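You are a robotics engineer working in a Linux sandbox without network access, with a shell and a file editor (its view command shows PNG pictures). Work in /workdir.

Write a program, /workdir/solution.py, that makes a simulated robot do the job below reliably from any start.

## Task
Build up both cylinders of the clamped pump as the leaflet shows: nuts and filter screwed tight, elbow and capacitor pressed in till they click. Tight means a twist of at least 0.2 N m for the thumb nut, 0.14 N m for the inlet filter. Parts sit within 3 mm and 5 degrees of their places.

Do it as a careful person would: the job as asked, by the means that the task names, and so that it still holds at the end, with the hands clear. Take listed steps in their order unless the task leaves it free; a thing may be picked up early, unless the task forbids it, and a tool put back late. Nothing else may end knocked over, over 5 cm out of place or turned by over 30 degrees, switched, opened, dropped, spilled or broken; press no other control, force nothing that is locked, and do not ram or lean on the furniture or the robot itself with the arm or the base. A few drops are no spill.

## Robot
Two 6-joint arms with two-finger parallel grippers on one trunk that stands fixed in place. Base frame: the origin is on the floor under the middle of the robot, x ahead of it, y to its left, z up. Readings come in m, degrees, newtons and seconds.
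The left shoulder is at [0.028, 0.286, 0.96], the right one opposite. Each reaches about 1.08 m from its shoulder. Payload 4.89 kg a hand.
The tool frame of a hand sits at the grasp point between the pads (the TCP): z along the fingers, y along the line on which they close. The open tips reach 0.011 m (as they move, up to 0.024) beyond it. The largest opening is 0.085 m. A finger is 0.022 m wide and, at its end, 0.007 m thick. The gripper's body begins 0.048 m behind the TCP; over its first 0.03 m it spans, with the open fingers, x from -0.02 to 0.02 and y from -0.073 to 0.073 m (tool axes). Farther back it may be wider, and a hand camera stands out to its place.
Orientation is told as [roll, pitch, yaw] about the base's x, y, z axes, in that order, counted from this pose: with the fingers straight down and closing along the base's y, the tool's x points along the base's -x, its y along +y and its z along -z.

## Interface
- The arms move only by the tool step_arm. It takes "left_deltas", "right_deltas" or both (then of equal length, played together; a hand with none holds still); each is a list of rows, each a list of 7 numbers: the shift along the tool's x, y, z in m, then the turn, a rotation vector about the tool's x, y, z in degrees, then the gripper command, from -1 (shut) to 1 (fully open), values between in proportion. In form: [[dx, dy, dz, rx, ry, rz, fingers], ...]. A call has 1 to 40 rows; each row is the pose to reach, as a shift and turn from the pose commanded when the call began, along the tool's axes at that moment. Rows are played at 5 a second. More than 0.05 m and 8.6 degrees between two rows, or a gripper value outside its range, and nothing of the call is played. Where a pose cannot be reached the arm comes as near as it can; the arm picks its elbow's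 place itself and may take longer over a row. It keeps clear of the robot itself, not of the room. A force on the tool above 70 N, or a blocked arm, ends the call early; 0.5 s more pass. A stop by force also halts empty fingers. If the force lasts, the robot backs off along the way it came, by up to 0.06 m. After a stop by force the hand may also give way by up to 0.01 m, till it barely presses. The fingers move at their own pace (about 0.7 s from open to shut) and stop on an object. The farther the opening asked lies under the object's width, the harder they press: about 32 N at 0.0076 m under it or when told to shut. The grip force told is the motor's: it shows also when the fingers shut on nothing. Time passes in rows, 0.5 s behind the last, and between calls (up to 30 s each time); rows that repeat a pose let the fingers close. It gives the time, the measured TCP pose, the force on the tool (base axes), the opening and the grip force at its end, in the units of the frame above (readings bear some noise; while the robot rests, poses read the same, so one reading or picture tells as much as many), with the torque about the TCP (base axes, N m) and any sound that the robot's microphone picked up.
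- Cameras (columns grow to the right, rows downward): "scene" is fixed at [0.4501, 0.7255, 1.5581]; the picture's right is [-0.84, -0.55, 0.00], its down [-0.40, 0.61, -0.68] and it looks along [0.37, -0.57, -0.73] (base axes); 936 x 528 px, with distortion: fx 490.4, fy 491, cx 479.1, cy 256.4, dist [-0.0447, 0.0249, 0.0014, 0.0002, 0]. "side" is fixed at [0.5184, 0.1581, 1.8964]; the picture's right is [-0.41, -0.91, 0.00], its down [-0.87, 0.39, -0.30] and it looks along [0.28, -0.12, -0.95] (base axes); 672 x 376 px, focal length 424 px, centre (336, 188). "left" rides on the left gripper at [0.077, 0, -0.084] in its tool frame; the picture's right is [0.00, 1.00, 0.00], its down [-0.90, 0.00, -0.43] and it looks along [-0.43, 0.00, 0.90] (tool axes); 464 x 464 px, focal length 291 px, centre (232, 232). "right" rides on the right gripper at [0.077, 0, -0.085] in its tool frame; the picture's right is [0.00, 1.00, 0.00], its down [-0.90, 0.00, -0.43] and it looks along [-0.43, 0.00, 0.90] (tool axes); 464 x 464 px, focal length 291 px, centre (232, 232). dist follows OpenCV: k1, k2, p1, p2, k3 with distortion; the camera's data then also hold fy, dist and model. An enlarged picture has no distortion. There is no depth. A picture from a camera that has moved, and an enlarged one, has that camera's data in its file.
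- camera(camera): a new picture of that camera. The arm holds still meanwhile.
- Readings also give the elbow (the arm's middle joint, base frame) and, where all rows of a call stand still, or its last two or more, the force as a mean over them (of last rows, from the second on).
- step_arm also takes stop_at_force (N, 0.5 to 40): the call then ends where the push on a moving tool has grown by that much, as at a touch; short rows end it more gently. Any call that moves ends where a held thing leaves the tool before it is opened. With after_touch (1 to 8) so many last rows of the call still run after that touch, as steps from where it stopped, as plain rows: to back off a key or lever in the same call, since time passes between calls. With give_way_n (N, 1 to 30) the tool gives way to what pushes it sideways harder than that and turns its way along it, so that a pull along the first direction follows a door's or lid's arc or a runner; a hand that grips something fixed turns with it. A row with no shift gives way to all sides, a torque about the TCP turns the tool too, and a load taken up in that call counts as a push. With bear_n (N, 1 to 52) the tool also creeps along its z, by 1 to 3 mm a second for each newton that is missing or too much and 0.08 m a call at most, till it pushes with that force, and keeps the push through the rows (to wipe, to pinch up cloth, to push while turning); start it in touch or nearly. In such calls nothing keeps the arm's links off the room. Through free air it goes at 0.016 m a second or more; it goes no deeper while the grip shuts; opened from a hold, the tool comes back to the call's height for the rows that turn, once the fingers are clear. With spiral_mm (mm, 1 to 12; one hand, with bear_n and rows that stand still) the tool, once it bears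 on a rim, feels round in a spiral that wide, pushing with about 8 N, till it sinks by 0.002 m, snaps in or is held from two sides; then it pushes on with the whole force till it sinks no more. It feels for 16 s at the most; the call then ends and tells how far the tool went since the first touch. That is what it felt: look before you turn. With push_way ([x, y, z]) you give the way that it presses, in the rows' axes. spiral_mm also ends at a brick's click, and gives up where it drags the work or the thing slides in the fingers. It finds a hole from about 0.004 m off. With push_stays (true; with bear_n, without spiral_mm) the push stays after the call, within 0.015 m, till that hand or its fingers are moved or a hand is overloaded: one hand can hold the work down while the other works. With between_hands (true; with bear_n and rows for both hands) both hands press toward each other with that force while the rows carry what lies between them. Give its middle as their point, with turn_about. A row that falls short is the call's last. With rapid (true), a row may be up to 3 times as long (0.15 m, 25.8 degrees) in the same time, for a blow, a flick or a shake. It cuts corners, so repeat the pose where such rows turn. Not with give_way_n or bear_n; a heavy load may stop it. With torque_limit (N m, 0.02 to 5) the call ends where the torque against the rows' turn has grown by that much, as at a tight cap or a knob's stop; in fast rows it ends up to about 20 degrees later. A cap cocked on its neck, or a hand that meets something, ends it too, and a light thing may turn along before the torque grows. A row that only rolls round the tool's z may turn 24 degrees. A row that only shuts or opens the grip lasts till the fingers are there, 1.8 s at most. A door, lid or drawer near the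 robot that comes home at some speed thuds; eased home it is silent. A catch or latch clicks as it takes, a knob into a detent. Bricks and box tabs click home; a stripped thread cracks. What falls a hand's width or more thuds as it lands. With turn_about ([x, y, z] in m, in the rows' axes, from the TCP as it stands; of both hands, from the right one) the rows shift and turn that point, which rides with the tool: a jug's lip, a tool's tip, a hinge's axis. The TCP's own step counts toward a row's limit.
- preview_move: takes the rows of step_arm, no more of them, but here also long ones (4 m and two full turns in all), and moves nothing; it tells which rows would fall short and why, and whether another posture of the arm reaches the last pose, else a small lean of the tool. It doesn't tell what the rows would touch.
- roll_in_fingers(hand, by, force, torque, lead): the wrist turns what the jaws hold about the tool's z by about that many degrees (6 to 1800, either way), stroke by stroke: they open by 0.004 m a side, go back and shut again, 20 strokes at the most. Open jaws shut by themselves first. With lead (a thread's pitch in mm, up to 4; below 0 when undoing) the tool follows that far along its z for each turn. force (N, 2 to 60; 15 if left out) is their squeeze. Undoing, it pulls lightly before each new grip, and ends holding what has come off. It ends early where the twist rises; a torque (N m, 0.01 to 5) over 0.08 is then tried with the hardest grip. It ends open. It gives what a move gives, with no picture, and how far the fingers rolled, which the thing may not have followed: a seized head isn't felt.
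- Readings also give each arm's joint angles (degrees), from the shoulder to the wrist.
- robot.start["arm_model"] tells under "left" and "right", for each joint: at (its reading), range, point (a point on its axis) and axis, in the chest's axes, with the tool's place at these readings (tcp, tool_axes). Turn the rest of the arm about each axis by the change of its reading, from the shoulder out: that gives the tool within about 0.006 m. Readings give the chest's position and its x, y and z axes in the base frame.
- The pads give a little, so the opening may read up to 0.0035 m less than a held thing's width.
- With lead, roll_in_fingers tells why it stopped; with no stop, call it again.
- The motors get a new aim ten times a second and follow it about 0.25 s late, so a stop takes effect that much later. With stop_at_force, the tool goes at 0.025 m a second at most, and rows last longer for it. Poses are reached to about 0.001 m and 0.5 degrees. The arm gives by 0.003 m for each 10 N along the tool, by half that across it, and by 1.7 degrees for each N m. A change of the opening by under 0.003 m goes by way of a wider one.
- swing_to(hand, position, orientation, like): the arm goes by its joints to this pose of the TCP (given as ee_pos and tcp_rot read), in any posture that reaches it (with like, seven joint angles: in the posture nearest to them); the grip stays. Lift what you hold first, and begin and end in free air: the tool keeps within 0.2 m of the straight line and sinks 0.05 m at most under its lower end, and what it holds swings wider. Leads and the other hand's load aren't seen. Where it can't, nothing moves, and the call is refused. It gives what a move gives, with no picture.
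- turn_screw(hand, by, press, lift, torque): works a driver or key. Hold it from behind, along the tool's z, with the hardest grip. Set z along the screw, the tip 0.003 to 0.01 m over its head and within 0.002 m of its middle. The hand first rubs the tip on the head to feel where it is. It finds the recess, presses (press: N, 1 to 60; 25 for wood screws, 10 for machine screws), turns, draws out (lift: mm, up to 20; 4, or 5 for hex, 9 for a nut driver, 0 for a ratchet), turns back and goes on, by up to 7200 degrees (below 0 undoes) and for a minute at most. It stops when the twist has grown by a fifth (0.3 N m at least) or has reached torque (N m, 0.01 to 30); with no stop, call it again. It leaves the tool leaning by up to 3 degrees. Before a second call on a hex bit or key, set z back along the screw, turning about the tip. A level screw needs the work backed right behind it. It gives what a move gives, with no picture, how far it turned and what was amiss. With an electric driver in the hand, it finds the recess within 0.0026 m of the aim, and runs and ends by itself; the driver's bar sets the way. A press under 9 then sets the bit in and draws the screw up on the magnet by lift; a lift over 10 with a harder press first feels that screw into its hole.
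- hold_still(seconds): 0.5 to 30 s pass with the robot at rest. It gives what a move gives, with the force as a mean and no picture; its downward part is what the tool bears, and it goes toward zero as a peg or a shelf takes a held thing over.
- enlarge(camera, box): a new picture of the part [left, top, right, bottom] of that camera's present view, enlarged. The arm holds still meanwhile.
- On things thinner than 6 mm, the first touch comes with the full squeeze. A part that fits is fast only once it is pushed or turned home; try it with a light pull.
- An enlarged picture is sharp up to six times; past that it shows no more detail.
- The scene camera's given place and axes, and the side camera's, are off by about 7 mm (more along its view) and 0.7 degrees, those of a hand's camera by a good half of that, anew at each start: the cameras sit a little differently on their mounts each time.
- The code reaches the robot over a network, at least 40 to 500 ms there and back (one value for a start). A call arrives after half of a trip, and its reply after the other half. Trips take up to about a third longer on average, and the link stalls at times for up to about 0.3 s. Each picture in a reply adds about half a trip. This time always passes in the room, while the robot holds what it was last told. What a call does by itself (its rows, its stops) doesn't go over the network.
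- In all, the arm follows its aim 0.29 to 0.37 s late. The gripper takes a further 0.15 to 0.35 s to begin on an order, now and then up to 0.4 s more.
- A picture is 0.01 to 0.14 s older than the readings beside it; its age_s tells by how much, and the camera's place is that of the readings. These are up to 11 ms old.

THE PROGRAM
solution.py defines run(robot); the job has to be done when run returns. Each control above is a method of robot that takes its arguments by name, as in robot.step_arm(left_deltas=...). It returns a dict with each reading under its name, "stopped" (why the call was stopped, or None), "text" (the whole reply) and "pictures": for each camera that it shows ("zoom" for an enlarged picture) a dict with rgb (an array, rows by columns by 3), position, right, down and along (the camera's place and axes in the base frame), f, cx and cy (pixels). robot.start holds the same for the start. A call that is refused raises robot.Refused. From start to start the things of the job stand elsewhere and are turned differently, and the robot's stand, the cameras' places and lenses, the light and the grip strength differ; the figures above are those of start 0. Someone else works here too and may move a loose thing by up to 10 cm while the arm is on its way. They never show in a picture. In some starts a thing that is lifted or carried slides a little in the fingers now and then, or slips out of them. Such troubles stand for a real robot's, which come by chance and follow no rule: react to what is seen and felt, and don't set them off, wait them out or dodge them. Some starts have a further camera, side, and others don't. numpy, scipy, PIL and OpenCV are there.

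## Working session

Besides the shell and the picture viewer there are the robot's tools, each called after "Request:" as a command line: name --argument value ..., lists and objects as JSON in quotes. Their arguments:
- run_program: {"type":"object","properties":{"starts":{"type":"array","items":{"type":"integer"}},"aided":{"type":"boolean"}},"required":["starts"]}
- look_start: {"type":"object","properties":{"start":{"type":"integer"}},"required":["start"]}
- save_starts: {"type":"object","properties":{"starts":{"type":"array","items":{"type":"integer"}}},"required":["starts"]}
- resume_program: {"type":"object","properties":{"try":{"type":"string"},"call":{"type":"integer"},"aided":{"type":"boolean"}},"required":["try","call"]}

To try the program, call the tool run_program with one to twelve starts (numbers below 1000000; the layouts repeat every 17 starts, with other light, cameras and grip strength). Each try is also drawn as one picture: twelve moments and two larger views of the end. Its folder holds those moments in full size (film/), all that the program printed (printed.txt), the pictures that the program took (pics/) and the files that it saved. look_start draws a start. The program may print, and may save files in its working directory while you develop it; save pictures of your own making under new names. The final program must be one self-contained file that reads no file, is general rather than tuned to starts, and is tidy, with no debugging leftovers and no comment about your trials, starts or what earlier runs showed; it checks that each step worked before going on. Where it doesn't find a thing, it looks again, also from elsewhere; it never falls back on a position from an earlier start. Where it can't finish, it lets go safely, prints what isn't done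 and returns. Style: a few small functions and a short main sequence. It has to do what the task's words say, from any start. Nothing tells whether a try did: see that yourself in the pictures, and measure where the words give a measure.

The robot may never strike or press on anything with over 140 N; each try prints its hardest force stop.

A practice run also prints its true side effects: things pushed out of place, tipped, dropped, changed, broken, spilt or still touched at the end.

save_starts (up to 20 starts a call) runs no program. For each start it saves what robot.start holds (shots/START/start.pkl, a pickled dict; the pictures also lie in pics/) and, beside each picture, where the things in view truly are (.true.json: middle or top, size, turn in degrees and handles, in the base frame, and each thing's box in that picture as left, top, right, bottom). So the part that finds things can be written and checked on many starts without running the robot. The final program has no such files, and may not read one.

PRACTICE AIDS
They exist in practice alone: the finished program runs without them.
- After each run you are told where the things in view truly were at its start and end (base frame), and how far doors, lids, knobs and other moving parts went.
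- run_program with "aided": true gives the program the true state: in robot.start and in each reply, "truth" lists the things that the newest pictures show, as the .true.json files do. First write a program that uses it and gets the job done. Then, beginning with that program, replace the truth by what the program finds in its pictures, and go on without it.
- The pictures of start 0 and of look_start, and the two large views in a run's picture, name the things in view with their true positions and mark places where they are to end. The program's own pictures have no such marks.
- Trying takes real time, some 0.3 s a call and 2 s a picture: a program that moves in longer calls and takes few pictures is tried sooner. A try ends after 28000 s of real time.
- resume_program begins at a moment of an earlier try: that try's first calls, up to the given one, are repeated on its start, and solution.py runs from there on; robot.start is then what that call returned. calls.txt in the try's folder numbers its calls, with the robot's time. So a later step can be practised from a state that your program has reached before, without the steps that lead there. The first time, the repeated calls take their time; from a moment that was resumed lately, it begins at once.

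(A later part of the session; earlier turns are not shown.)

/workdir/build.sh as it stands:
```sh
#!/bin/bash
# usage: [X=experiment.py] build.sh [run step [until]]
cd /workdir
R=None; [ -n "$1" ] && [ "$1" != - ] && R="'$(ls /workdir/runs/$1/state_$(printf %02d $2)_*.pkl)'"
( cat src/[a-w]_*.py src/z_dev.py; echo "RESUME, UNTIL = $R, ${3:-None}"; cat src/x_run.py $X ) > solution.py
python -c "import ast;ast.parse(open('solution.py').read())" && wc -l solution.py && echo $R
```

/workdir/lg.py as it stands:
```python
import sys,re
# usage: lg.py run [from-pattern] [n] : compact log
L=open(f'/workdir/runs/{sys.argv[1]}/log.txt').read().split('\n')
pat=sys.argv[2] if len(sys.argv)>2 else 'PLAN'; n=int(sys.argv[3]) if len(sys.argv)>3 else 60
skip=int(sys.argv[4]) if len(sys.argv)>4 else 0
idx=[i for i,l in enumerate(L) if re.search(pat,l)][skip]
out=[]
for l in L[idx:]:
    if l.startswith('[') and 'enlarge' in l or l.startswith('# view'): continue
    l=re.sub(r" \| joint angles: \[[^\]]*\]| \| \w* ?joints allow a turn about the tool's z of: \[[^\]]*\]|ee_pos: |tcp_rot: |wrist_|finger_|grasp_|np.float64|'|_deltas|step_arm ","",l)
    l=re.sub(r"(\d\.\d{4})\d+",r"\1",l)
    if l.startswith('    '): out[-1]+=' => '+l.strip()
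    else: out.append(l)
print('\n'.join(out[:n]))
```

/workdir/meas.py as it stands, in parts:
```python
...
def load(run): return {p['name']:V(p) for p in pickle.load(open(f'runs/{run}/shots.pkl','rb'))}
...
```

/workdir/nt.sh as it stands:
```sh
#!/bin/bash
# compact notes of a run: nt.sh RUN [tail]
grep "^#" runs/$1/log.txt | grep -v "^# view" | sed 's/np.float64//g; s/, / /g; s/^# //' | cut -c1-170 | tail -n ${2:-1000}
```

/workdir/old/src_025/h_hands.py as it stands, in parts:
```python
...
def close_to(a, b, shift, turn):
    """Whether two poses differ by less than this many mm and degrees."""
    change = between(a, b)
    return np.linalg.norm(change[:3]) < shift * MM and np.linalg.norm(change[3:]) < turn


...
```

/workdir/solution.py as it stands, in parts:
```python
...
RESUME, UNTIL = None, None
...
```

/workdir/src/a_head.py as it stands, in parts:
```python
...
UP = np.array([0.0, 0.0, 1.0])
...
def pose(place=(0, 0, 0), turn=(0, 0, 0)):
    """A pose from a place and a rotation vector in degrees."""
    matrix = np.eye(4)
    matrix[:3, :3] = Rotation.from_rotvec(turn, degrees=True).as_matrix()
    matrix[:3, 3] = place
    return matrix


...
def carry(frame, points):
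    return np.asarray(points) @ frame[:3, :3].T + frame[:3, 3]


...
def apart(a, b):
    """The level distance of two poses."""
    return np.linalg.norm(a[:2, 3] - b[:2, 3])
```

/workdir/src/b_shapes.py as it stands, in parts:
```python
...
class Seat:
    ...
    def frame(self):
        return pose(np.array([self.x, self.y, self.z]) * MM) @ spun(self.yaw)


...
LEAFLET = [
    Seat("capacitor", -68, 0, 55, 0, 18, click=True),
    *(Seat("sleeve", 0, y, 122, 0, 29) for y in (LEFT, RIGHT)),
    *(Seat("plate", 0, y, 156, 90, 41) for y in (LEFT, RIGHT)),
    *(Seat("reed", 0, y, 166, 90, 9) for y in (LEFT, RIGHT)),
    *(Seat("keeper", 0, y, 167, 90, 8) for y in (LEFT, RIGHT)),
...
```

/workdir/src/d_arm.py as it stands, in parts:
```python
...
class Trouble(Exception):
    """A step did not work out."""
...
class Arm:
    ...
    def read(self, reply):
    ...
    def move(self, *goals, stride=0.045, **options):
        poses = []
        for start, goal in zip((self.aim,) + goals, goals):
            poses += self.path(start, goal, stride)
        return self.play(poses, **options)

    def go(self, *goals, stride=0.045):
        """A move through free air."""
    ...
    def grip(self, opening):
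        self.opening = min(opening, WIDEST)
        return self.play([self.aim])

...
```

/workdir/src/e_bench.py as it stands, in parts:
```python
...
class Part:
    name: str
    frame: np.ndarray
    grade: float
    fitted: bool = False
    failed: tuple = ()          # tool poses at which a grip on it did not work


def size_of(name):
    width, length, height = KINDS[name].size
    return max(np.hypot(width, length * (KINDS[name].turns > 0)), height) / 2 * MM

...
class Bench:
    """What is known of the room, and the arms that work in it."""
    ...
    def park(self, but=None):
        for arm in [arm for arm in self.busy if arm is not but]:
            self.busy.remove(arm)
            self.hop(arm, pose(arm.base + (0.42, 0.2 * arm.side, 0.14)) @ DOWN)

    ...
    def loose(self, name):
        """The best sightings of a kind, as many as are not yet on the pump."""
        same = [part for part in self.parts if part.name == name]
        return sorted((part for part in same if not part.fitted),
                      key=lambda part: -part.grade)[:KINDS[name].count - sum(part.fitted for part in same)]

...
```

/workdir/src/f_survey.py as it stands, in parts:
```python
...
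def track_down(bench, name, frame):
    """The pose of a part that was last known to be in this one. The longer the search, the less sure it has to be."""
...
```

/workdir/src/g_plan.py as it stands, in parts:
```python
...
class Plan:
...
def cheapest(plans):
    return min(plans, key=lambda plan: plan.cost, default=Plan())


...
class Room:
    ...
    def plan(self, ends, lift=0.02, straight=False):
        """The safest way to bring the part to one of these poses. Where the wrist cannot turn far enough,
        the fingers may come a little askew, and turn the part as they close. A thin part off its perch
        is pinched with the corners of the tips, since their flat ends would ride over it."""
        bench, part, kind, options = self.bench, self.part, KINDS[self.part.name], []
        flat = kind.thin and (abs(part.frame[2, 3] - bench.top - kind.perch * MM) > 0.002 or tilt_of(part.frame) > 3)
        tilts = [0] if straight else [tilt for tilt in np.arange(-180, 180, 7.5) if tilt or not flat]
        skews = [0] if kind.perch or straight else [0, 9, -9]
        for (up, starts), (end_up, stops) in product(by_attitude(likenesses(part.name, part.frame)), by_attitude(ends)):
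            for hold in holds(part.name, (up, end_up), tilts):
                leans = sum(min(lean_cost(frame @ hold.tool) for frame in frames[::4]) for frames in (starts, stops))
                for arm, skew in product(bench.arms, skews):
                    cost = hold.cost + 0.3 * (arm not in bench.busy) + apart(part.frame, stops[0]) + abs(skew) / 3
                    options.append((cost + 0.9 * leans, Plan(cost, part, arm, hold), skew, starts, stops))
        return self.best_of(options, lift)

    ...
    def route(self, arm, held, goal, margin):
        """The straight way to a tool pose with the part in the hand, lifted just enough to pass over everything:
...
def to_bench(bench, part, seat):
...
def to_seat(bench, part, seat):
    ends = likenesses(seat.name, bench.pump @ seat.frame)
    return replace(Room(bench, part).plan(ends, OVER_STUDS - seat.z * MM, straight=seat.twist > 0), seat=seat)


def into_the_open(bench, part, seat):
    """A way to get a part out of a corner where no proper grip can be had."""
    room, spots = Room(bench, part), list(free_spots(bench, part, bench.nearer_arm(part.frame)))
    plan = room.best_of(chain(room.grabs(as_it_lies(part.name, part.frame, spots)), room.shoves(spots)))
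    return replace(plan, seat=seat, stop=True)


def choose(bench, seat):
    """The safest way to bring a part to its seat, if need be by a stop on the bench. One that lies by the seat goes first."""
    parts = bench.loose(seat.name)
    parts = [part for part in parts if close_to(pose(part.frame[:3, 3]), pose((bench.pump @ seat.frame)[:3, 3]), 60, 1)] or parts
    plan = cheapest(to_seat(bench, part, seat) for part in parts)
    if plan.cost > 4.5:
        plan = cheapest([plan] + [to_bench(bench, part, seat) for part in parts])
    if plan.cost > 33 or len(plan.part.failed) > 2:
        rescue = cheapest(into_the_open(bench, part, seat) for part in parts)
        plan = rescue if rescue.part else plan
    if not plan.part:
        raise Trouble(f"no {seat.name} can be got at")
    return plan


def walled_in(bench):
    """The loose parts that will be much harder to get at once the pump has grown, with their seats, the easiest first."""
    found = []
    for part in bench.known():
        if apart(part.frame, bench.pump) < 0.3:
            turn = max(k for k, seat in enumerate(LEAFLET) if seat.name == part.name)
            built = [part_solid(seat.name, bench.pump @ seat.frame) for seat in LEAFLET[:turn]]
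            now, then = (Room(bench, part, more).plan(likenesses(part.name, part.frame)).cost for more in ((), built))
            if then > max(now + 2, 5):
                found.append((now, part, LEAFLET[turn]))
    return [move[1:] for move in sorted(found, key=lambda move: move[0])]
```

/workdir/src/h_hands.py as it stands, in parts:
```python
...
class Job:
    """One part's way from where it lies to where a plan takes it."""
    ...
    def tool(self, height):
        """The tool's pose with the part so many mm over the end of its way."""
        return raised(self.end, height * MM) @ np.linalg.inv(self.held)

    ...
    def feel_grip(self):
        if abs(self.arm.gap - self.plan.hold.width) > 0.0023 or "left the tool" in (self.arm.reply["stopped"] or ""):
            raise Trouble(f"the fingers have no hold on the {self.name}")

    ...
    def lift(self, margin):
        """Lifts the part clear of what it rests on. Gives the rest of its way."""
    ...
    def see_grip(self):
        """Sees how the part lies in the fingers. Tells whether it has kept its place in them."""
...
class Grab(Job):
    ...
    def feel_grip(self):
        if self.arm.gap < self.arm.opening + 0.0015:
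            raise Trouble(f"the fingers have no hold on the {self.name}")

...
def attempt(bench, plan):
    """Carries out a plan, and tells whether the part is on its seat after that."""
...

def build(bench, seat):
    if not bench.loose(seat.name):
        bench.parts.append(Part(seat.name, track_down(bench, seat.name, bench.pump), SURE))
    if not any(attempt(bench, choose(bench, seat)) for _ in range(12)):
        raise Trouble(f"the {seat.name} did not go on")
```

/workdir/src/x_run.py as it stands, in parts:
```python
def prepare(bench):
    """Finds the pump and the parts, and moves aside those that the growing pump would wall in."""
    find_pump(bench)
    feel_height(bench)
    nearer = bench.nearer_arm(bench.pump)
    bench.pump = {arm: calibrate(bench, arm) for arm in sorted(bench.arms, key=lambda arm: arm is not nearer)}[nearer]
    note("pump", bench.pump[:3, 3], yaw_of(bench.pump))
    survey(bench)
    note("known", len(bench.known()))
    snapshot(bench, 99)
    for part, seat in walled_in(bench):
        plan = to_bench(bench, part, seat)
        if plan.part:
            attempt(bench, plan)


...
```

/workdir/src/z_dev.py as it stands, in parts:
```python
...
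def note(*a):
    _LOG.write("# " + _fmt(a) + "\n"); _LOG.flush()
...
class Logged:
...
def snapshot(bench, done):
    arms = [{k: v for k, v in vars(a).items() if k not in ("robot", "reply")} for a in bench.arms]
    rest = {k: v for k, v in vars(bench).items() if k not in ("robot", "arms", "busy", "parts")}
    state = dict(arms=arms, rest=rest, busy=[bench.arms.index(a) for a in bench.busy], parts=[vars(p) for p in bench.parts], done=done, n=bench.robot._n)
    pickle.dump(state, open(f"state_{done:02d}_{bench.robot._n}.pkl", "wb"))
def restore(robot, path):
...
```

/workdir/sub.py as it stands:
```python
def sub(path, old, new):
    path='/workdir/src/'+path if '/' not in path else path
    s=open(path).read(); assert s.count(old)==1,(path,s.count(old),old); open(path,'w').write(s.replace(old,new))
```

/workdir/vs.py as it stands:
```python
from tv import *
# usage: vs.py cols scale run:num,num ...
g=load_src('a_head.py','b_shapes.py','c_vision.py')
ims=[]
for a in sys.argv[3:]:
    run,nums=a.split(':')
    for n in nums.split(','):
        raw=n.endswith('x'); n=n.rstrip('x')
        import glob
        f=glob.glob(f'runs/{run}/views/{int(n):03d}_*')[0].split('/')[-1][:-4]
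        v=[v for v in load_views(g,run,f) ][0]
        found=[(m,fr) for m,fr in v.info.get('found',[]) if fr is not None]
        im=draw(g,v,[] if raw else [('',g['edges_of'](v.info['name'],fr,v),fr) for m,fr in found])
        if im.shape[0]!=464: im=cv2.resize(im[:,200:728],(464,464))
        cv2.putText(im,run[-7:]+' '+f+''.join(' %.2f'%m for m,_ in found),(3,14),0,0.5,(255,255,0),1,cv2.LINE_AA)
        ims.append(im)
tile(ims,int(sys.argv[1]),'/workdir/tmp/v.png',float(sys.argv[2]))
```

```bash
cd /workdir && python - <<'E'
from sub import sub
G='src/g_plan.py'
s=open(G).read()
a=s.index('def choose(bench, seat):'); b=s.index('def walled_in(')
s=s[:a]+'''def detour(bench, parts, seat, direct=Plan()):
    """A way for one of these parts by a stop on the bench, unless the direct one is better."""
    plan = cheapest([direct] + [to_bench(bench, part, seat) for part in parts])
    if plan.cost > 33 or len(plan.part.failed) > 2:
        rescue = cheapest(into_the_open(bench, part, seat) for part in parts)
        return rescue if rescue.part else plan
    return plan


def choose(bench, seat):
    """The safest way to bring a part to its seat. One that lies by the seat goes first."""
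    parts = bench.loose(seat.name)
    parts = [part for part in parts if close_to(pose(part.frame[:3, 3]), pose((bench.pump @ seat.frame)[:3, 3]), 60, 1)] or parts
    plan = cheapest(to_seat(bench, part, seat) for part in parts)
    if plan.cost > 4.5 or len(plan.part.failed) > 2:
        plan = detour(bench, parts, seat, plan)
    if not plan.part:
        raise Trouble(f"no {seat.name} can be got at")
    return plan


'''+s[b:]
open(G,'w').write(s)
sub('src/x_run.py','''    for part, seat in walled_in(bench):
        plan = to_bench(bench, part, seat)
        if plan.part:
            attempt(bench, plan)
''','''    for part, seat in walled_in(bench):
        move_aside(bench, part, seat)
''')
sub('src/h_hands.py','''def build(bench, seat):''','''def move_aside(bench, part, seat):
    for _ in range(5):
        plan = detour(bench, [part], seat)
        if not plan.part:
            return
        attempt(bench, plan)
        if plan.hold.width and apart(part.frame, plan.end) < 0.02:
            return


def build(bench, seat):''')
E
cat > exp/e22.py <<'E'


def run(robot):
    robot = Logged(robot)
    bench, done = restore(robot, RESUME)
    robot._n = 244
    part = bench.loose("plate")[0]
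    bench.parts.remove(part)
    part.frame = track_down(bench, "plate", pickle.load(open("/workdir/tmp/plate22.pkl", "rb")))
    bench.parts.append(part)
    try:
        build(bench, LEAFLET[4])
    except Trouble as trouble:
        note("GAVE UP", trouble)
E
X=exp/e22.py ./build.sh 027_start22 4; tail -n 3 runs/027_start22/calls.txt | cut -c1-200
```

```text
1798 solution.py
'/workdir/runs/027_start22/state_04_181.pkl'
242 635.8 s step_arm
243 635.9 s enlarge
244 650.5 s step_arm
```

Request:
resume_program --try "027_start22" --call 244 --aided true

```text
start 22: the program ran to its end; ended at 919 s after 122 calls; force stops 0; side effects: none; picture: runs/028_start22/film.png
truly, at the start (base frame, m): short sleeve middle [0.738, 0.336, 0.737], turned -67.0 degrees; ported valve plate middle [0.64, -0.022, 0.73], turned 174.0 degrees; valve reed middle [0.86, 0.2, 0.742], turned -97.0 degrees; reed keeper middle [0.854, 0.153, 0.744], turned -97.0 degrees; head gasket middle [0.868, 0.272, 0.742], turned -97.0 degrees; inlet head middle [0.711, 0.096, 0.733], turned -29.0 degrees; short sleeve middle [0.689, -0.273, 0.737], turned 31.0 degrees; ported valve plate middle [0.732, -0.564, 0.73], turned -80.0 degrees; valve reed middle [0.875, -0.388, 0.742], turned -90.0 degrees; reed keeper middle [0.875, -0.34, 0.744], turned -90.0 degrees; head gasket middle [0.875, -0.46, 0.742], turned -90.0 degrees; outlet head middle [0.695, -0.382, 0.733], turned -7.0 degrees; cross pipe middle [0.783, -0.423, 0.74], turned 82.0 degrees; thumb nut middle [0.893, 0.021, 0.726], turned -169.0 degrees; thumb nut middle [0.666, -0.143, 0.726], turned -178.0 degrees; thumb nut middle [0.983, -0.065, 0.726], turned 126.0 degrees
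truly, at the end (base frame, m): short sleeve middle [0.791, -0.166, 0.859], turned -76.0 degrees; ported valve plate middle [0.64, -0.022, 0.73], turned 174.0 degrees; valve reed middle [0.86, 0.2, 0.742], turned -97.0 degrees; reed keeper middle [0.854, 0.153, 0.744], turned -97.0 degrees; head gasket middle [0.868, 0.272, 0.742], turned -97.0 degrees; inlet head middle [0.711, 0.096, 0.733], turned -29.0 degrees; short sleeve middle [0.79, -0.034, 0.859], turned 47.0 degrees; ported valve plate middle [0.79, -0.166, 0.886], turned -90.0 degrees; valve reed middle [0.875, -0.388, 0.742], turned -90.0 degrees; reed keeper middle [0.875, -0.34, 0.744], turned -90.0 degrees; head gasket middle [0.875, -0.46, 0.742], turned -90.0 degrees; outlet head middle [0.695, -0.382, 0.733], turned -7.0 degrees; cross pipe middle [0.783, -0.423, 0.74], turned 82.0 degrees; thumb nut middle [0.893, 0.021, 0.726], turned -169.0 degrees; thumb nut middle [0.666, -0.143, 0.726], turned -178.0 degrees; thumb nut middle [0.807, -0.693, 0.726], turned 21.0 degrees
trying again: the plate did not come up with the hand
trying again: the plate lies askew in the fingers
trying again: the plate did not come up with the hand
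```

```bash
cd /workdir; ./nt.sh 028_start22 | grep -v "^guess\|^at" | cut -c1-150
```

```text
examine plate 0.8583 [0.7827 -0.2653 0.7279] tilt 7.7796 low 0.0022 TRUE [1 0 0] t9
PLAN plate right 5.6 seat lean 30 22 [0.783 -0.265 0.728] tilt 8 0 650.1
find plate ((0.72) [0.1 -0.4 -0.1] (-0.0)) ((0.24) [21.8 7.3 0.1] (0.1))
near [0.87 1.0 0.9]
TROUBLE the plate did not come up with the hand
done TRUE [6 2 8] t9
still [0.02 0.25 0.1] [0.1 0.4 0.0 0.0 -0.0 -0.6]
examine plate 0.7713 [0.7827 -0.2654 0.7272] tilt 8.6595 low 0.0005 TRUE [1 0 0] t9
examine plate 0.9535 [0.783 -0.265 0.7265] tilt 8.7886 low -0.0003 TRUE [0 0 1] t9
PLAN plate right 7.0 seat lean 31 22 [0.783 -0.265 0.726] tilt 9 0 723.9
find plate ((0.99) [0.9 0.2 -0.0] (-0.1)) ((0.12) [-42.4 -15.1 0.0] (0.3))
near [1.0 1.0 1.0]
in hand plate 0.2635 [-0.1 0.4 -0.1 -0.4 0.0 -0.0] TRUE [0 0 1] t9
TROUBLE the plate lies askew in the fingers
done TRUE [0 1 0] t0
still [0.96 1.0 1.0] [-0.4 -1.1 -0.2 -0.1 -0.0 -5.2]
examine plate 1.1035 [0.6893 -0.6771 0.7198] tilt 0.0001 low 0.0 TRUE [0 0 1] t0
PLAN plate right 0.6 seat lean 0 0 [0.689 -0.677 0.72] tilt 0 0 793.1
find plate ((0.95) [0.0 0.1 0.1] (0.0)) ((0.18) [-26.9 38.7 0.0] (0.7))
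near [1.0 1.0 1.0]
TROUBLE the plate did not come up with the hand
done TRUE [1 0 1] t0
still [0.06 0.0 0.0] [-0.5 0.4 0.0 -0.0 -0.0 -0.3]
examine plate 1.0898 [0.6899 -0.6773 0.7198] tilt 0.0002 low 0.0 TRUE [0 0 1] t0
PLAN plate right 0.5 GRAB lean 0 0 [0.69 -0.677 0.72] tilt 0 0 829.8
find plate ((0.96) [0.4 0.1 -0.1] (-0.0)) ((0.17) [26.4 -39.4 -0.0] (1.0))
near [1.0 1.0 1.0]
done TRUE [-1 0 1] t0
still [0.96 1.0 1.0] [-0.5 -1.8 -0.1 -0.0 -0.0 -2.0]
PLAN plate right 0.5 seat lean 0 0 [0.632 -0.569 0.72] tilt 0 0 874.4
find plate ((0.98) [-1.1 0.9 0.1] (-2.0)) ((0.17) [-42.6 23.2 -0.0] (-0.5))
near [1.0 1.0 1.0]
in hand plate 0.9103 [-0.1 -0.1 -0.1 -0.3 -0.0 -0.0] TRUE [1 0 1] t0
in hand plate 0.8716 [0.0 0.0 -0.1 -0.0 -0.0 0.0] TRUE [1 0 0] t0
done TRUE [0 0 1] t0
still [0.94 0.77 1.0] [-0.0 -0.5 -0.1 -0.1 0.0 0.1]
```

```bash
cd /workdir && ls runs/028_start22/views | tr '\n' ' '; python lg.py 028_start22 "PLAN plate right 5.6" 16 | cut -c1-400; python vs.py 3 1 028_start22:3,4,13,14,12,15x
```

```text
001_examine_plate.pkl 002_examine_plate.pkl 003_spot_plate.pkl 004_near_plate.pkl 005_trouble.pkl 006_done_plate.pkl 007_examine_plate.pkl 008_examine_plate.pkl 009_track_plate.pkl 010_examine_plate.pkl 011_examine_plate.pkl 012_spot_plate.pkl 013_near_plate.pkl 014_hand_plate.pkl 015_trouble.pkl 016_done_plate.pkl 017_examine_plate.pkl 018_examine_plate.pkl 019_spot_plate.pkl 020_near_plate.pkl 021_trouble.pkl 022_done_plate.pkl 023_examine_plate.pkl 024_examine_plate.pkl 025_spot_plate.pkl 026_near_plate.pkl 027_done_plate.pkl 028_spot_plate.pkl 029_near_plate.pkl 030_hand_plate.pkl 031_hand_plate.pkl 032_done_plate.pkl # PLAN plate right 5.6 seat lean 30 22 [0.783, -0.265, 0.728] tilt 8 0 650.1
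[249] {left: 21 rows, last [-0.5194, 0.5166, -0.3538, -17.2476, 17.2525, 49.9173, 0.5082]} => clock: 672.6 | [0.4922, 0.5804, 1.096] | [-0.3, -1.4, 2.7] | force: [0.7, 0.3, 0.3] | torque: [-0.01, -0.03, 0.02] | gap: 0.0638 | force: 0.0
[250] {left: 1 rows, last [0.0101, 0.0421, -0.0047, -0.339, 1.3265, 2.7551, 0.5082]} => clock: 673.6 | [0.4799, 0.6221, 1.1002] | [0.1, 0.0, 0.0] | force: [0.1, 0.0, 0.2] | torque: [-0.03, 0.0, 0.0] | gap: 0.0638 | force: 0.0
[251] {right: 15 rows, last [-0.2915, 0.3453, 0.2578, -3.8884, -29.9197, -19.2411, 0.5059]} => clock: 677.3 | [0.7736, -0.2714, 0.8413] | [-1.2, -29.9, 19.8] | force: [-0.2, 0.2, -0.1] | torque: [0.0, -0.01, 0.01] | gap: 0.0639 | force: 0.2
# find plate ((0.72), [0.1, -0.4, -0.1], (-0.0)) ((0.24), [21.8, 7.3, 0.1], (0.1))
[253] {right: 7 rows, last [0.0321, 0.0014, 0.0564, -0.1202, -0.164, -0.0461, 0.5059]} => clock: 679.8 | [0.7746, -0.271, 0.7766] | [-1.2, -29.9, 19.7] | force: [0.1, 0.1, -0.4] | torque: [0.01, 0.01, 0.0] | gap: 0.0639 | force: 0.1
[254] {right: 1 rows, last [-0.0009, 0.003, 0.0003, -0.0, 0.0, -0.0, 0.5059]} => clock: 680.7 | [0.7749, -0.2672, 0.7764] | [-1.2, -29.8, 19.8] | force: [-0.4, -0.5, -0.4] | torque: [-0.03, 0.01, 0.0] | gap: 0.0639 | force: 0.1
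# near [0.87, 1.0, 0.9]
[256] {right: 9 rows, last [0.013, -0.0005, 0.0212, -0.0, 0.0, 0.0, 0.5059], stop_at_force: 5} => clock: 683.4 | [0.7735, -0.2692, 0.7525] | [-1.2, -29.8, 19.7] | force: [0.3, 0.2, 0.2] | torque: [0.02, -0.02, 0.02] | gap: 0.0639 | force: 0.1
[257] {right: 1 rows, last [-0.0, 0.0, -0.0, 0.0, 0.0, -0.0, 0.5059]} => clock: 684.4 | [0.7736, -0.2692, 0.7526] | [-1.2, -29.8, 19.7] | force: [0.1, -0.3, -0.5] | mean force: [0.1, -0.38, 0.02] | torque: [-0.03, 0.04, -0.03] | gap: 0.0639 | force: 0.1
[258] {right: 1 rows, last [-0.0007, 0.0006, 0.0015, -0.0, 0.0, 0.0, 0.5059]} => clock: 685.3 | [0.7751, -0.2681, 0.7506] | [-1.2, -29.8, 19.8] | force: [-0.4, 0.0, 0.1] | torque: [-0.03, 0.01, -0.01] | gap: 0.0639 | force: 0.0
[259] {right: 1 rows, last [-0.0, 0.0, -0.0, 0.0, -0.0, 0.0, -1.0]} => clock: 687.3 | [0.7749, -0.268, 0.7505] | [-1.1, -30.1, 20.0] | force: [0.4, -0.2, 0.1] | mean force: [-0.08, -0.08, -0.05] | torque: [0.03, 0.02, 0.0] | gap: 0.0558 | force: 27.7
[260] {right: 21 rows, last [-0.0592, -0.0018, -0.1016, -0.0, 0.0, -0.0, -1.0], stop_at_force: 12} => clock: 690.2 | [0.7763, -0.2675, 0.7797] | [-1.1, -30.2, 20.0] | force: [0.0, -0.3, -1.5] | torque: [0.01, -0.05, -0.03] | gap: 0.0002 | force: 21.6 | stopped in row 7 (right hand): the held thing left the tool; the commanded pose is now the measured one
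# TROUBLE the plate did not come up with the hand
[261] camera {camera: scene} => taken
[262] {right: 4 rows, last [-0.0, 0.0, -0.0, -0.0, 0.0, 0.0, -1.0]} => clock: 692.0 | [0.7761, -0.2673, 0.7798] | [-1.1, -30.2, 20.0] | force: [0.2, -0.5, -0.1] | mean force: [-0.18, 0.14, 0.15] | torque: [-0.03, 0.02, -0.02] | gap: 0.0002 | force: 20.3
```

View /workdir/tmp/v.png

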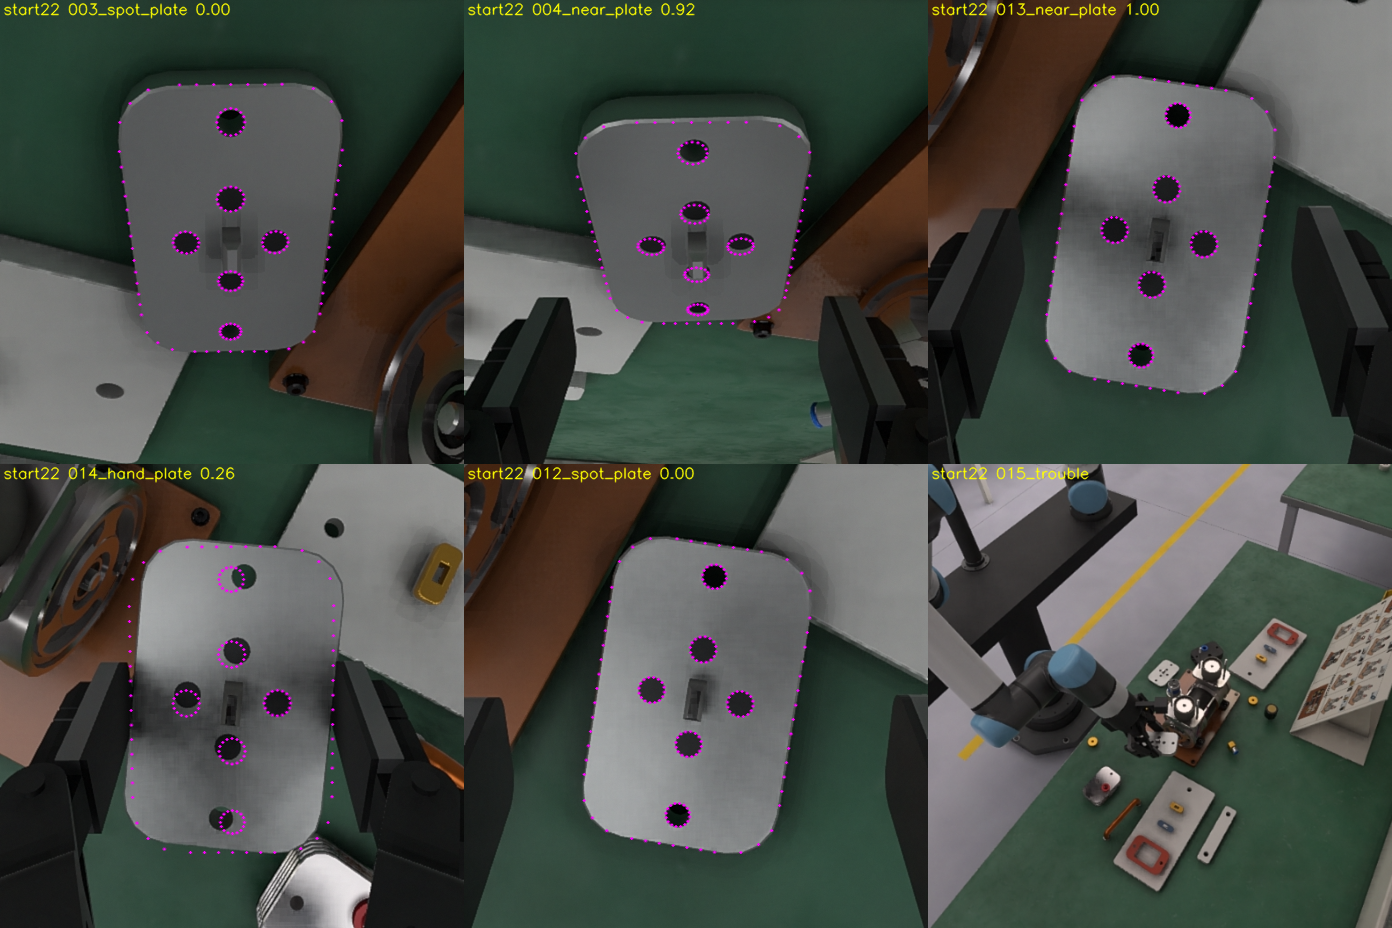

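```bash
cd /workdir && python - <<'E'
from sub import sub
G='src/g_plan.py'
sub(G,'''        skews = [0] if kind.perch or straight else [0, 9, -9]''','''        skews = [0, 9, -9] if kind.turns and kind.size[2] > 20 else [0]''')
sub(G,'''    if plan.cost > 33 or len(plan.part.failed) > 2:''','''    if plan.cost > 33 or plan.part.stubborn:''')
sub(G,'''    if plan.cost > 4.5 or len(plan.part.failed) > 2:''','''    if plan.cost > 4.5 or plan.part.stubborn:''')
sub('src/e_bench.py','''    failed: tuple = ()          # tool poses at which a grip on it did not work
''','''    failed: tuple = ()          # tool poses at which a grip on it did not work

    @property
    def stubborn(self):
        return sum(apart(tool, self.frame) < 0.06 for tool in self.failed) > 2
''')
E
cat > exp/drops.py <<'E'


_bring = Job.bring
DROP = {}


def bring(self):
    far = None if self.plan.stop else DROP.pop(self.name, None)
    if far is None:
        return _bring(self)
    self.lift(0.015)
    self.see_grip()
    way = self.room.route(self.arm, self.held, self.tool(0), 0.015)
    cut = max(1, next((k for k, t in enumerate(way) if apart(t, way[-1]) <= far), len(way) - 1))
    self.arm.go(*way[:cut], stride=0.02)
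    note("DROP", self.name, far, (carry(np.linalg.inv(self.bench.pump), self.arm.now[:3, 3]) * 1e3).round())
    self.arm.opening = self.plan.hold.width + 0.006
    self.arm.move(*way[cut - 1:cut + 2], stride=0.02)
    self.arm.grip(0)
    self.feel_grip()


Job.bring = bring


def run(robot):
    rng = np.random.default_rng(int(abs(sum(robot.start["left_joint angles"]) + robot.start["pictures"]["scene"]["position"][0]) * 1e4))
    robot = Logged(robot)
    bench, done = restore(robot, RESUME) if RESUME else (Bench(robot), 0)
    if not RESUME:
        prepare(bench)
    for seat in LEAFLET[done:UNTIL]:
        snapshot(bench, done)
        if rng.random() < {"capacitor": 0.7, "elbow": 0.8, "filter": 0.8, "pipe": 0.8, "nut": 0.5, "sleeve": 0.25}.get(seat.name, 0.55):
            DROP[seat.name] = rng.uniform(0.0, 0.13)
        try:
            build(bench, seat)
        except (Trouble, robot.Refused) as trouble:
            note("GAVE UP", trouble)
            snapshot(bench, 50 + done)
            if seat.name in ("sleeve", "plate", "inlet head", "outlet head"):
                break
        done += 1
    with suppress(Trouble, robot.Refused):
        bench.park()
    note("END", done, bench.arms[0].reply["clock"], bench.arms[1].reply["clock"])
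E
X=exp/drops.py ./build.sh -
```

```text
1834 solution.py
None
```

Request:
run_program --starts '[25,26,30,31]' --aided true

```text
start 25: the program ran to its end; ended at 3596 s after 1163 calls; force stops 0; side effects: none; picture: runs/029_start25/film.png
truly, at the start (base frame, m): short sleeve middle [0.673, 0.102, 0.737], turned -172.0 degrees; ported valve plate middle [0.623, 0.215, 0.73], turned 121.0 degrees; valve reed middle [0.825, 0.219, 0.742], turned -90.0 degrees; reed keeper middle [0.825, 0.171, 0.744], turned -90.0 degrees; head gasket middle [0.826, 0.291, 0.742], turned -90.0 degrees; inlet head middle [0.704, 0.377, 0.733], turned -22.0 degrees; short sleeve middle [0.558, -0.277, 0.737], turned -112.0 degrees; ported valve plate middle [0.693, -0.384, 0.73], turned -96.0 degrees; valve reed middle [0.828, -0.395, 0.742], turned -92.0 degrees; reed keeper middle [0.83, -0.347, 0.744], turned -92.0 degrees; head gasket middle [0.826, -0.467, 0.742], turned -92.0 degrees; outlet head middle [0.625, -0.501, 0.733], turned 106.0 degrees; cross pipe middle [0.903, -0.026, 0.74], turned -68.0 degrees; thumb nut middle [0.86, -0.203, 0.726], turned -5.0 degrees; thumb nut middle [0.671, -0.269, 0.726], turned -74.0 degrees; thumb nut middle [0.659, -0.32, 0.726], turned 19.0 degrees
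truly, at the end (base frame, m): short sleeve middle [0.74, -0.034, 0.859], turned 171.0 degrees; ported valve plate middle [0.74, -0.035, 0.886], turned 90.0 degrees; valve reed middle [0.741, -0.166, 0.887], turned -90.0 degrees; reed keeper middle [0.739, -0.035, 0.891], turned -89.0 degrees; head gasket middle [0.8, -0.092, 0.762], turned 103.0 degrees; inlet head middle [0.74, -0.035, 0.901], turned -90.0 degrees; short sleeve middle [0.74, -0.165, 0.859], turned -98.0 degrees; ported valve plate middle [0.741, -0.166, 0.886], turned -90.0 degrees; valve reed middle [0.739, -0.035, 0.887], turned -89.0 degrees; reed keeper middle [0.741, -0.166, 0.891], turned -90.0 degrees; head gasket middle [0.739, -0.035, 0.887], turned -90.0 degrees; outlet head middle [0.74, -0.166, 0.9], turned -90.0 degrees; cross pipe middle [0.739, -0.101, 0.919], turned -90.0 degrees; thumb nut middle [0.774, -0.034, 0.916], turned -63.0 degrees; thumb nut middle [0.706, -0.034, 0.916], turned 100.0 degrees; thumb nut middle [0.774, -0.166, 0.914], turned -52.0 degrees
trying again: the fingers have no hold on the keeper
trying again: the fingers have no hold on the gasket
trying again: the fingers have no hold on the inlet head
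trying again: the right arm did not arrive (None)
trying again: the inlet head is not where it was
trying again: the fingers have no hold on the outlet head
trying again: the nut is not where it was
trying again: the nut is not where it was
trying again: the fingers have no hold on the nut
trying again: the fingers have no hold on the elbow
trying again: the elbow did not click
trying again: the fingers have no hold on the pipe

start 26: the program ran to its end; ended at 1693 s after 664 calls; force stops 0; side effects: none; picture: runs/029_start26/film.png
truly, at the start (base frame, m): short sleeve middle [0.871, -0.383, 0.737], turned 166.0 degrees; ported valve plate middle [0.827, -0.244, 0.73], turned -82.0 degrees; valve reed middle [0.776, -0.065, 0.742], turned -89.0 degrees; reed keeper middle [0.777, -0.113, 0.744], turned -89.0 degrees; head gasket middle [0.776, 0.007, 0.742], turned -89.0 degrees; inlet head middle [0.692, 0.123, 0.733], turned -77.0 degrees; short sleeve middle [0.986, -0.58, 0.737], turned -115.0 degrees; ported valve plate middle [0.616, -0.779, 0.73], turned -160.0 degrees; valve reed middle [0.775, -0.638, 0.742], turned -90.0 degrees; reed keeper middle [0.775, -0.59, 0.744], turned -90.0 degrees; head gasket middle [0.775, -0.71, 0.742], turned -90.0 degrees; outlet head middle [0.663, -0.6, 0.733], turned -171.0 degrees; cross pipe middle [0.986, -0.411, 0.74], turned -153.0 degrees; thumb nut middle [0.548, -0.354, 0.726], turned -31.0 degrees; thumb nut middle [0.548, -0.282, 0.726], turned -106.0 degrees; thumb nut middle [0.518, -0.416, 0.726], turned -121.0 degrees
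truly, at the end (base frame, m): short sleeve middle [0.69, -0.284, 0.859], turned 166.0 degrees; ported valve plate middle [0.689, -0.285, 0.886], turned -89.0 degrees; valve reed middle [0.776, -0.065, 0.742], turned -89.0 degrees; reed keeper middle [0.777, -0.113, 0.744], turned -89.0 degrees; head gasket middle [0.512, -0.114, 0.721], turned -68.0 degrees; inlet head middle [0.692, 0.123, 0.733], turned -77.0 degrees; short sleeve middle [0.689, -0.416, 0.859], turned -114.0 degrees; ported valve plate middle [0.653, -0.32, 0.829], turned 108.0 degrees; valve reed middle [0.775, -0.638, 0.742], turned -90.0 degrees; reed keeper middle [0.775, -0.59, 0.744], turned -90.0 degrees; head gasket middle [0.512, -0.75, 0.721], turned -152.0 degrees; outlet head middle [0.663, -0.6, 0.733], turned -171.0 degrees; cross pipe middle [0.986, -0.411, 0.74], turned -153.0 degrees; thumb nut middle [0.548, -0.354, 0.726], turned -31.0 degrees; thumb nut middle [0.548, -0.282, 0.726], turned -106.0 degrees; thumb nut middle [0.518, -0.416, 0.726], turned -121.0 degrees
trying again: the fingers have no hold on the capacitor
trying again: the fingers have no hold on the plate
trying again: the plate lies askew in the fingers

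start 30: the program ran to its end; ended at 1109 s after 435 calls; force stops 0; side effects: none; picture: runs/029_start30/film.png
truly, at the start (base frame, m): short sleeve middle [0.677, -0.105, 0.737], turned -26.0 degrees; ported valve plate middle [0.913, -0.356, 0.73], turned 10.0 degrees; valve reed middle [0.837, -0.12, 0.742], turned -90.0 degrees; reed keeper middle [0.837, -0.168, 0.744], turned -90.0 degrees; head gasket middle [0.837, -0.048, 0.742], turned -90.0 degrees; inlet head middle [0.616, 0.053, 0.733], turned 19.0 degrees; short sleeve middle [0.581, -0.335, 0.737], turned -149.0 degrees; ported valve plate middle [0.622, -0.666, 0.73], turned -96.0 degrees; valve reed middle [0.751, -0.736, 0.742], turned -92.0 degrees; reed keeper middle [0.753, -0.688, 0.744], turned -92.0 degrees; head gasket middle [0.748, -0.808, 0.742], turned -92.0 degrees; outlet head middle [0.601, -0.871, 0.733], turned -158.0 degrees; cross pipe middle [0.945, -0.432, 0.74], turned 174.0 degrees; thumb nut middle [0.723, -0.56, 0.726], turned -167.0 degrees; thumb nut middle [0.579, -0.111, 0.726], turned -83.0 degrees; thumb nut middle [0.593, -0.457, 0.726], turned -21.0 degrees
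truly, at the end (base frame, m): short sleeve middle [0.74, -0.466, 0.859], turned -53.0 degrees; ported valve plate middle [0.622, 0.207, 0.73], turned -54.0 degrees; valve reed middle [0.837, -0.12, 0.742], turned -90.0 degrees; reed keeper middle [0.837, -0.168, 0.744], turned -90.0 degrees; head gasket middle [0.837, -0.048, 0.742], turned -90.0 degrees; inlet head middle [0.616, 0.053, 0.733], turned 19.0 degrees; short sleeve middle [0.739, -0.335, 0.859], turned -149.0 degrees; ported valve plate middle [0.739, -0.335, 0.886], turned -90.0 degrees; valve reed middle [0.751, -0.736, 0.742], turned -92.0 degrees; reed keeper middle [0.753, -0.688, 0.744], turned -92.0 degrees; head gasket middle [0.748, -0.808, 0.742], turned -92.0 degrees; outlet head middle [0.601, -0.871, 0.733], turned -158.0 degrees; cross pipe middle [0.945, -0.432, 0.74], turned 174.0 degrees; thumb nut middle [0.723, -0.56, 0.726], turned -167.0 degrees; thumb nut middle [0.579, -0.111, 0.726], turned -83.0 degrees; thumb nut middle [0.593, -0.457, 0.726], turned -21.0 degrees
trying again: the fingers have no hold on the capacitor
trying again: the fingers have no hold on the plate
trying again: the fingers have no hold on the plate
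trying again: the hand met something on its way to the plate
trying again: the hand met something on its way to the plate
trying again: the hand met something on its way to the plate
trying again: the hand met something on its way to the plate
trying again: the hand met something on its way to the plate
trying again: the hand met something on its way to the plate
trying again: the hand met something on its way to the plate
trying again: the hand met something on its way to the plate

start 31: the program ran to its end; ended at 3013 s after 1113 calls; force stops 0; side effects: top plate0 on the floor; top capacitor on the floor; picture: runs/029_start31/film.png
truly, at the start (base frame, m): short sleeve middle [0.887, -0.158, 0.737], turned 54.0 degrees; ported valve plate middle [0.621, -0.074, 0.73], turned -83.0 degrees; valve reed middle [0.874, 0.145, 0.742], turned -90.0 degrees; reed keeper middle [0.874, 0.097, 0.744], turned -90.0 degrees; head gasket middle [0.875, 0.217, 0.742], turned -90.0 degrees; inlet head middle [0.678, 0.027, 0.733], turned 106.0 degrees; short sleeve middle [0.986, -0.206, 0.737], turned 59.0 degrees; ported valve plate middle [0.67, -0.375, 0.73], turned -108.0 degrees; valve reed middle [0.889, -0.453, 0.742], turned -89.0 degrees; reed keeper middle [0.888, -0.405, 0.744], turned -89.0 degrees; head gasket middle [0.89, -0.525, 0.742], turned -89.0 degrees; outlet head middle [0.679, -0.57, 0.733], turned -153.0 degrees; cross pipe middle [1.097, -0.395, 0.74], turned -121.0 degrees; thumb nut middle [0.765, 0.152, 0.726], turned -41.0 degrees; thumb nut middle [0.895, -0.058, 0.726], turned 172.0 degrees; thumb nut middle [0.769, -0.552, 0.726], turned -144.0 degrees
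truly, at the end (base frame, m): short sleeve middle [0.789, -0.216, 0.859], turned -33.0 degrees; ported valve plate middle [0.184, -1.1, 0.01], turned 159.0 degrees; valve reed middle [0.874, 0.145, 0.742], turned -90.0 degrees; reed keeper middle [0.874, 0.097, 0.744], turned -90.0 degrees; head gasket middle [0.706, 0.273, 0.721], turned -90.0 degrees; inlet head middle [0.678, 0.027, 0.733], turned 106.0 degrees; short sleeve middle [0.791, -0.084, 0.859], turned 29.0 degrees; ported valve plate middle [0.79, -0.085, 0.886], turned -90.0 degrees; valve reed middle [0.889, -0.453, 0.742], turned -89.0 degrees; reed keeper middle [0.888, -0.405, 0.744], turned -89.0 degrees; head gasket middle [0.597, -0.419, 0.721], turned -125.0 degrees; outlet head middle [0.679, -0.57, 0.733], turned -153.0 degrees; cross pipe middle [1.097, -0.395, 0.74], turned -121.0 degrees; thumb nut middle [0.765, 0.152, 0.726], turned -41.0 degrees; thumb nut middle [0.895, -0.058, 0.726], turned 172.0 degrees; thumb nut middle [0.769, -0.552, 0.726], turned -144.0 degrees
trying again: the fingers have no hold on the capacitor
trying again: the fingers have no hold on the sleeve
trying again: the fingers have no hold on the sleeve
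trying again: the fingers have no hold on the plate
trying again: the fingers have no hold on the plate
```

```bash
cd /workdir; cat > ev.sh <<'E'
#!/bin/bash
# terse events of a run: ev.sh RUN
./nt.sh $1 | awk '/^PLAN/{if(bad||after)printf "%s",buf; after=bad; bad=0; buf=""} /TROUBLE|^examine|GAVE|DROP|SHOVE|GRAB/{bad=1} /^PLAN|TROUBLE|^examine|GAVE|DROP|END/{ if($1=="examine" && $3<0.45){weak++; next}; buf=buf (weak? "("weak" weak) ":"") substr($0,1,125) "\n"; weak=0} END{if(bad||after)printf "%s",buf}' | sed -E 's/([0-9]\.[0-9]{3})[0-9]/\1/g'
E
chmod +x ev.sh; for r in 25 26; do echo "== $r"; ./ev.sh 029_start$r; done
```

```text
== 25
PLAN keeper right 0.5 seat lean 0 0 [0.83 -0.347 0.741] tilt 0 0 401.9
DROP keeper 0.089 [41.0 -148.0 201.0]
TROUBLE the fingers have no hold on the keeper
examine keeper 0.970 [0.777 -0.236 0.720] tilt 0.0 low 0.0 TRUE [0 0 -1] t0
PLAN keeper right 9.0 seat lean 30 30 [0.778 -0.237 0.72] tilt 0 0 514.8
PLAN gasket left 1.0 seat lean 8 8 [0.826 0.291 0.741] tilt 0 0 480.6
DROP gasket 0.040 [7.0 -9.0 229.0]
TROUBLE the fingers have no hold on the gasket
(2 weak) GAVE UP the gasket was not found
PLAN inlet head left 0.7 seat lean 0 0 [0.704 0.377 0.72] tilt 0 0 809.5
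DROP inlet head 0.005 [-1.0 85.0 237.0]
TROUBLE the fingers have no hold on the inlet head
examine inlet head 0.208 [0.787 -0.009 0.763] tilt 90.0 low -0.0 TRUE [-186 193 -31] t173
examine inlet head 0.428 [0.797 -0.105 0.772] tilt 90.000 low 0.009 TRUE [-171 284 -41] t173
examine inlet head 0.349 [0.762 -0.1 0.824] tilt 115.311 low 0.055 TRUE [-137 281 -87] t173
examine inlet head 0.365 [0.743 -0.104 0.851] tilt 120.588 low 0.082 TRUE [-118 285 -113] t173
examine inlet head 0.386 [0.743 -0.1 0.937] tilt 90.0 low 0.174 TRUE [-142 281 -205] t173
examine inlet head 0.895 [0.613 0.180 0.745] tilt 173.28 low -0.000 TRUE [0 0 0] t173
PLAN inlet head left 19.5 STOP lean 45 45 [0.613 0.18 0.745] tilt 173 90 946.9
PLAN inlet head right 8.8 seat lean 75 15 [0.582 0.121 0.763] tilt 90 0 807.3
TROUBLE the right arm did not arrive (None)
examine inlet head 0.837 [0.563 0.132 0.763] tilt 90.000 low -0.0 TRUE [-3 2 0] t90
PLAN inlet head right 5.7 seat lean 38 53 [0.564 0.132 0.763] tilt 90 0 1012.3
TROUBLE the inlet head is not where it was
examine inlet head 0.947 [0.582 0.121 0.763] tilt 90.000 low -0.0 TRUE [0 0 0] t90
PLAN inlet head right 9.4 STOP lean 45 45 [0.583 0.121 0.763] tilt 90 0 1035.9
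PLAN outlet head right 0.9 seat lean 0 0 [0.624 -0.5 0.72] tilt 0 0 1136.6
DROP outlet head 0.026 [-12.0 -97.0 237.0]
TROUBLE the fingers have no hold on the outlet head
examine outlet head 0.223 [0.811 -0.123 0.763] tilt 90.0 low -0.0 TRUE [-81 97 138] t0
examine outlet head 0.413 [0.712 -0.094 0.864] tilt 90.000 low 0.101 TRUE [14 60 36] t0
examine outlet head 0.508 [0.742 -0.102 0.920] tilt 89.999 low 0.157 TRUE [-16 67 -20] t0
examine outlet head 0.406 [0.734 -0.116 0.932] tilt 89.999 low 0.169 TRUE [-7 77 -31] t0
examine outlet head 0.606 [0.659 -0.322 0.748] tilt 165.110 low -0.003 TRUE [0 0 1] t166
examine outlet head 0.217 [0.770 -0.222 0.763] tilt 90.000 low 0.0 TRUE [-113 -111 -27] t166
examine outlet head 0.480 [0.805 -0.100 0.788] tilt 89.999 low 0.025 TRUE [-53 66 112] t0
examine outlet head 0.506 [0.802 -0.156 0.767] tilt 90.000 low 0.004 TRUE [-50 122 134] t0
examine outlet head 0.354 [0.737 -0.102 0.828] tilt 90.364 low 0.064 TRUE [-10 67 73] t0
PLAN outlet head right 19.8 STOP lean 47 45 [0.66 -0.322 0.748] tilt 165 90 1351.1
examine outlet head 0.779 [0.632 -0.585 0.763] tilt 90.0 low 0.0 TRUE [0 0 0] t90
examine outlet head 0.697 [0.631 -0.585 0.763] tilt 89.999 low -0.0 TRUE [0 0 0] t90
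PLAN outlet head right 6.1 seat lean 45 45 [0.632 -0.585 0.763] tilt 90 0 1414.8
examine outlet head 0.608 [0.739 -0.165 0.886] tilt 0.000 low 0.166 TRUE [0 0 0] t0
examine outlet head 0.221 [0.667 -0.196 0.763] tilt 90.000 low -0.0 TRUE [73 44 136] t0
examine outlet head 0.578 [0.713 -0.097 0.825] tilt 86.360 low 0.061 TRUE [13 62 75] t0
examine outlet head 0.523 [0.74 -0.164 0.886] tilt 0.0 low 0.166 TRUE [0 0 0] t0
examine outlet head 0.508 [0.768 -0.223 0.763] tilt 90.0 low -0.0 TRUE [-28 45 136] t0
examine outlet head 0.441 [0.762 -0.225 0.776] tilt 90.0 low 0.013 TRUE [-23 47 123] t0
examine outlet head 0.598 [0.74 -0.165 0.885] tilt 0.000 low 0.165 TRUE [0 0 1] t0
PLAN nut right 0.5 seat lean 0 0 [0.861 -0.203 0.72] tilt 0 0 1604.6
PLAN nut right 0.5 seat lean 0 0 [0.658 -0.32 0.72] tilt 0 0 1813.0
TROUBLE the nut is not where it was
(1 weak) examine nut 1.12 [0.628 -0.394 0.720] tilt 0.0 low -0.0 TRUE [0 0 0] t0
PLAN nut right 0.5 seat lean 0 0 [0.671 -0.268 0.72] tilt 0 0 1840.3
TROUBLE the nut is not where it was
examine nut 0.922 [0.638 -0.270 0.720] tilt 0.0 low -0.0 TRUE [0 0 0] t0
PLAN nut right 0.5 seat lean 0 0 [0.639 -0.271 0.72] tilt 0 0 1860.1
PLAN nut right 0.3 seat lean 0 0 [0.613 -0.352 0.72] tilt 0 0 2258.3
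DROP nut 0.067 [-16.0 -123.0 235.0]
TROUBLE the fingers have no hold on the nut
(1 weak) examine nut 0.897 [0.845 -0.228 0.731] tilt 177.980 low -0.001 TRUE [-218 -165 1] t0
PLAN nut right 0.3 seat lean 0 0 [0.628 -0.394 0.72] tilt 0 0 2314.3
PLAN elbow right 0.8 seat lean 7 8 [0.724 -0.49 0.72] tilt 0 0 2992.0
DROP elbow 0.121 [-10.0 -217.0 82.0]
TROUBLE the fingers have no hold on the elbow
(1 weak) examine elbow 0.853 [0.742 -0.324 0.727] tilt 89.999 low 0.0 
PLAN elbow right 6.6 seat lean 37 53 [0.742 -0.324 0.728] tilt 90 0 3052.9
TROUBLE once the elbow did not click
TROUBLE the elbow did not click
examine elbow 0.612 [0.571 -0.406 0.727] tilt 89.999 low 0.0 
examine elbow 0.767 [0.571 -0.406 0.727] tilt 90.0 low -0.0 
PLAN elbow right 10.5 STOP lean 45 45 [0.571 -0.407 0.728] tilt 90 0 3201.4
PLAN pipe left 1.1 seat lean 15 15 [0.903 -0.025 0.72] tilt 0 0 3413.3
DROP pipe 0.073 [72.0 39.0 296.0]
TROUBLE the fingers have no hold on the pipe
examine pipe 0.504 [0.828 -0.064 0.729] tilt 94.0 low 0.001 TRUE [1 0 -1] t94
examine pipe 0.804 [0.829 -0.064 0.729] tilt 94.0 low 0.001 TRUE [0 0 -1] t94
PLAN pipe right 13.1 seat lean 4 90 [0.829 -0.064 0.729] tilt 94 0 3287.3
END 20 3530.5 3596.3
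== 26
PLAN capacitor right 0.5 seat lean 8 8 [0.577 -0.191 0.72] tilt 0 0 178.2
DROP capacitor 0.040 [-86.0 52.0 159.0]
TROUBLE the fingers have no hold on the capacitor
(1 weak) examine capacitor 0.698 [0.567 -0.212 0.735] tilt 90.0 low 0.001 
(1 weak) PLAN capacitor right 5.4 seat lean 45 45 [0.568 -0.213 0.736] tilt 90 0 250.8
PLAN plate right 0.6 seat lean 0 0 [0.615 -0.779 0.72] tilt 0 0 419.1
DROP plate 0.074 [-11.0 -15.0 234.0]
TROUBLE the fingers have no hold on the plate
(1 weak) examine plate 0.764 [0.659 -0.332 0.843] tilt 149.634 low 0.097 TRUE [0 0 0] t150
PLAN plate right 0.7 seat lean 15 15 [0.827 -0.243 0.72] tilt 0 0 485.9
PLAN plate right 24.1 SHOVE lean 22 22 [0.659 -0.333 0.843] tilt 150 150 533.4
(2 weak) examine plate 0.495 [0.714 -0.350 0.835] tilt 89.999 low 0.072 TRUE [-52 31 -6] t117
(7 weak) examine plate 0.750 [0.774 0.007 0.744] tilt 177.795 low 0.005 TRUE [-86 -292 151] t0
PLAN plate right 21.5 STOP lean 37 52 [0.775 0.007 0.744] tilt 178 90 727.4
TROUBLE the plate lies askew in the fingers
(8 weak) examine plate 0.504 [0.714 -0.351 0.835] tilt 89.999 low 0.072 TRUE [-52 32 -7] t117
(11 weak) examine plate 0.675 [0.773 -0.709 0.743] tilt 180.0 low 0.004 TRUE [-121 390 95] t117
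PLAN plate right 21.9 STOP lean 38 52 [0.774 -0.71 0.743] tilt 180 90 1153.3
(6 weak) examine plate 0.460 [0.59 -0.352 0.762] tilt 85.121 low -0.000 TRUE [54 32 65] t117
(12 weak) examine plate 0.453 [0.977 -0.166 0.785] tilt 118.687 low 0.023 TRUE [-280 -118 105] t0
(7 weak) examine plate 0.457 [1.021 0.196 0.777] tilt 95.886 low 0.010 TRUE [-333 -491 110] t0
GAVE UP the plate was not found
END 4 1692.7 1649.8
```

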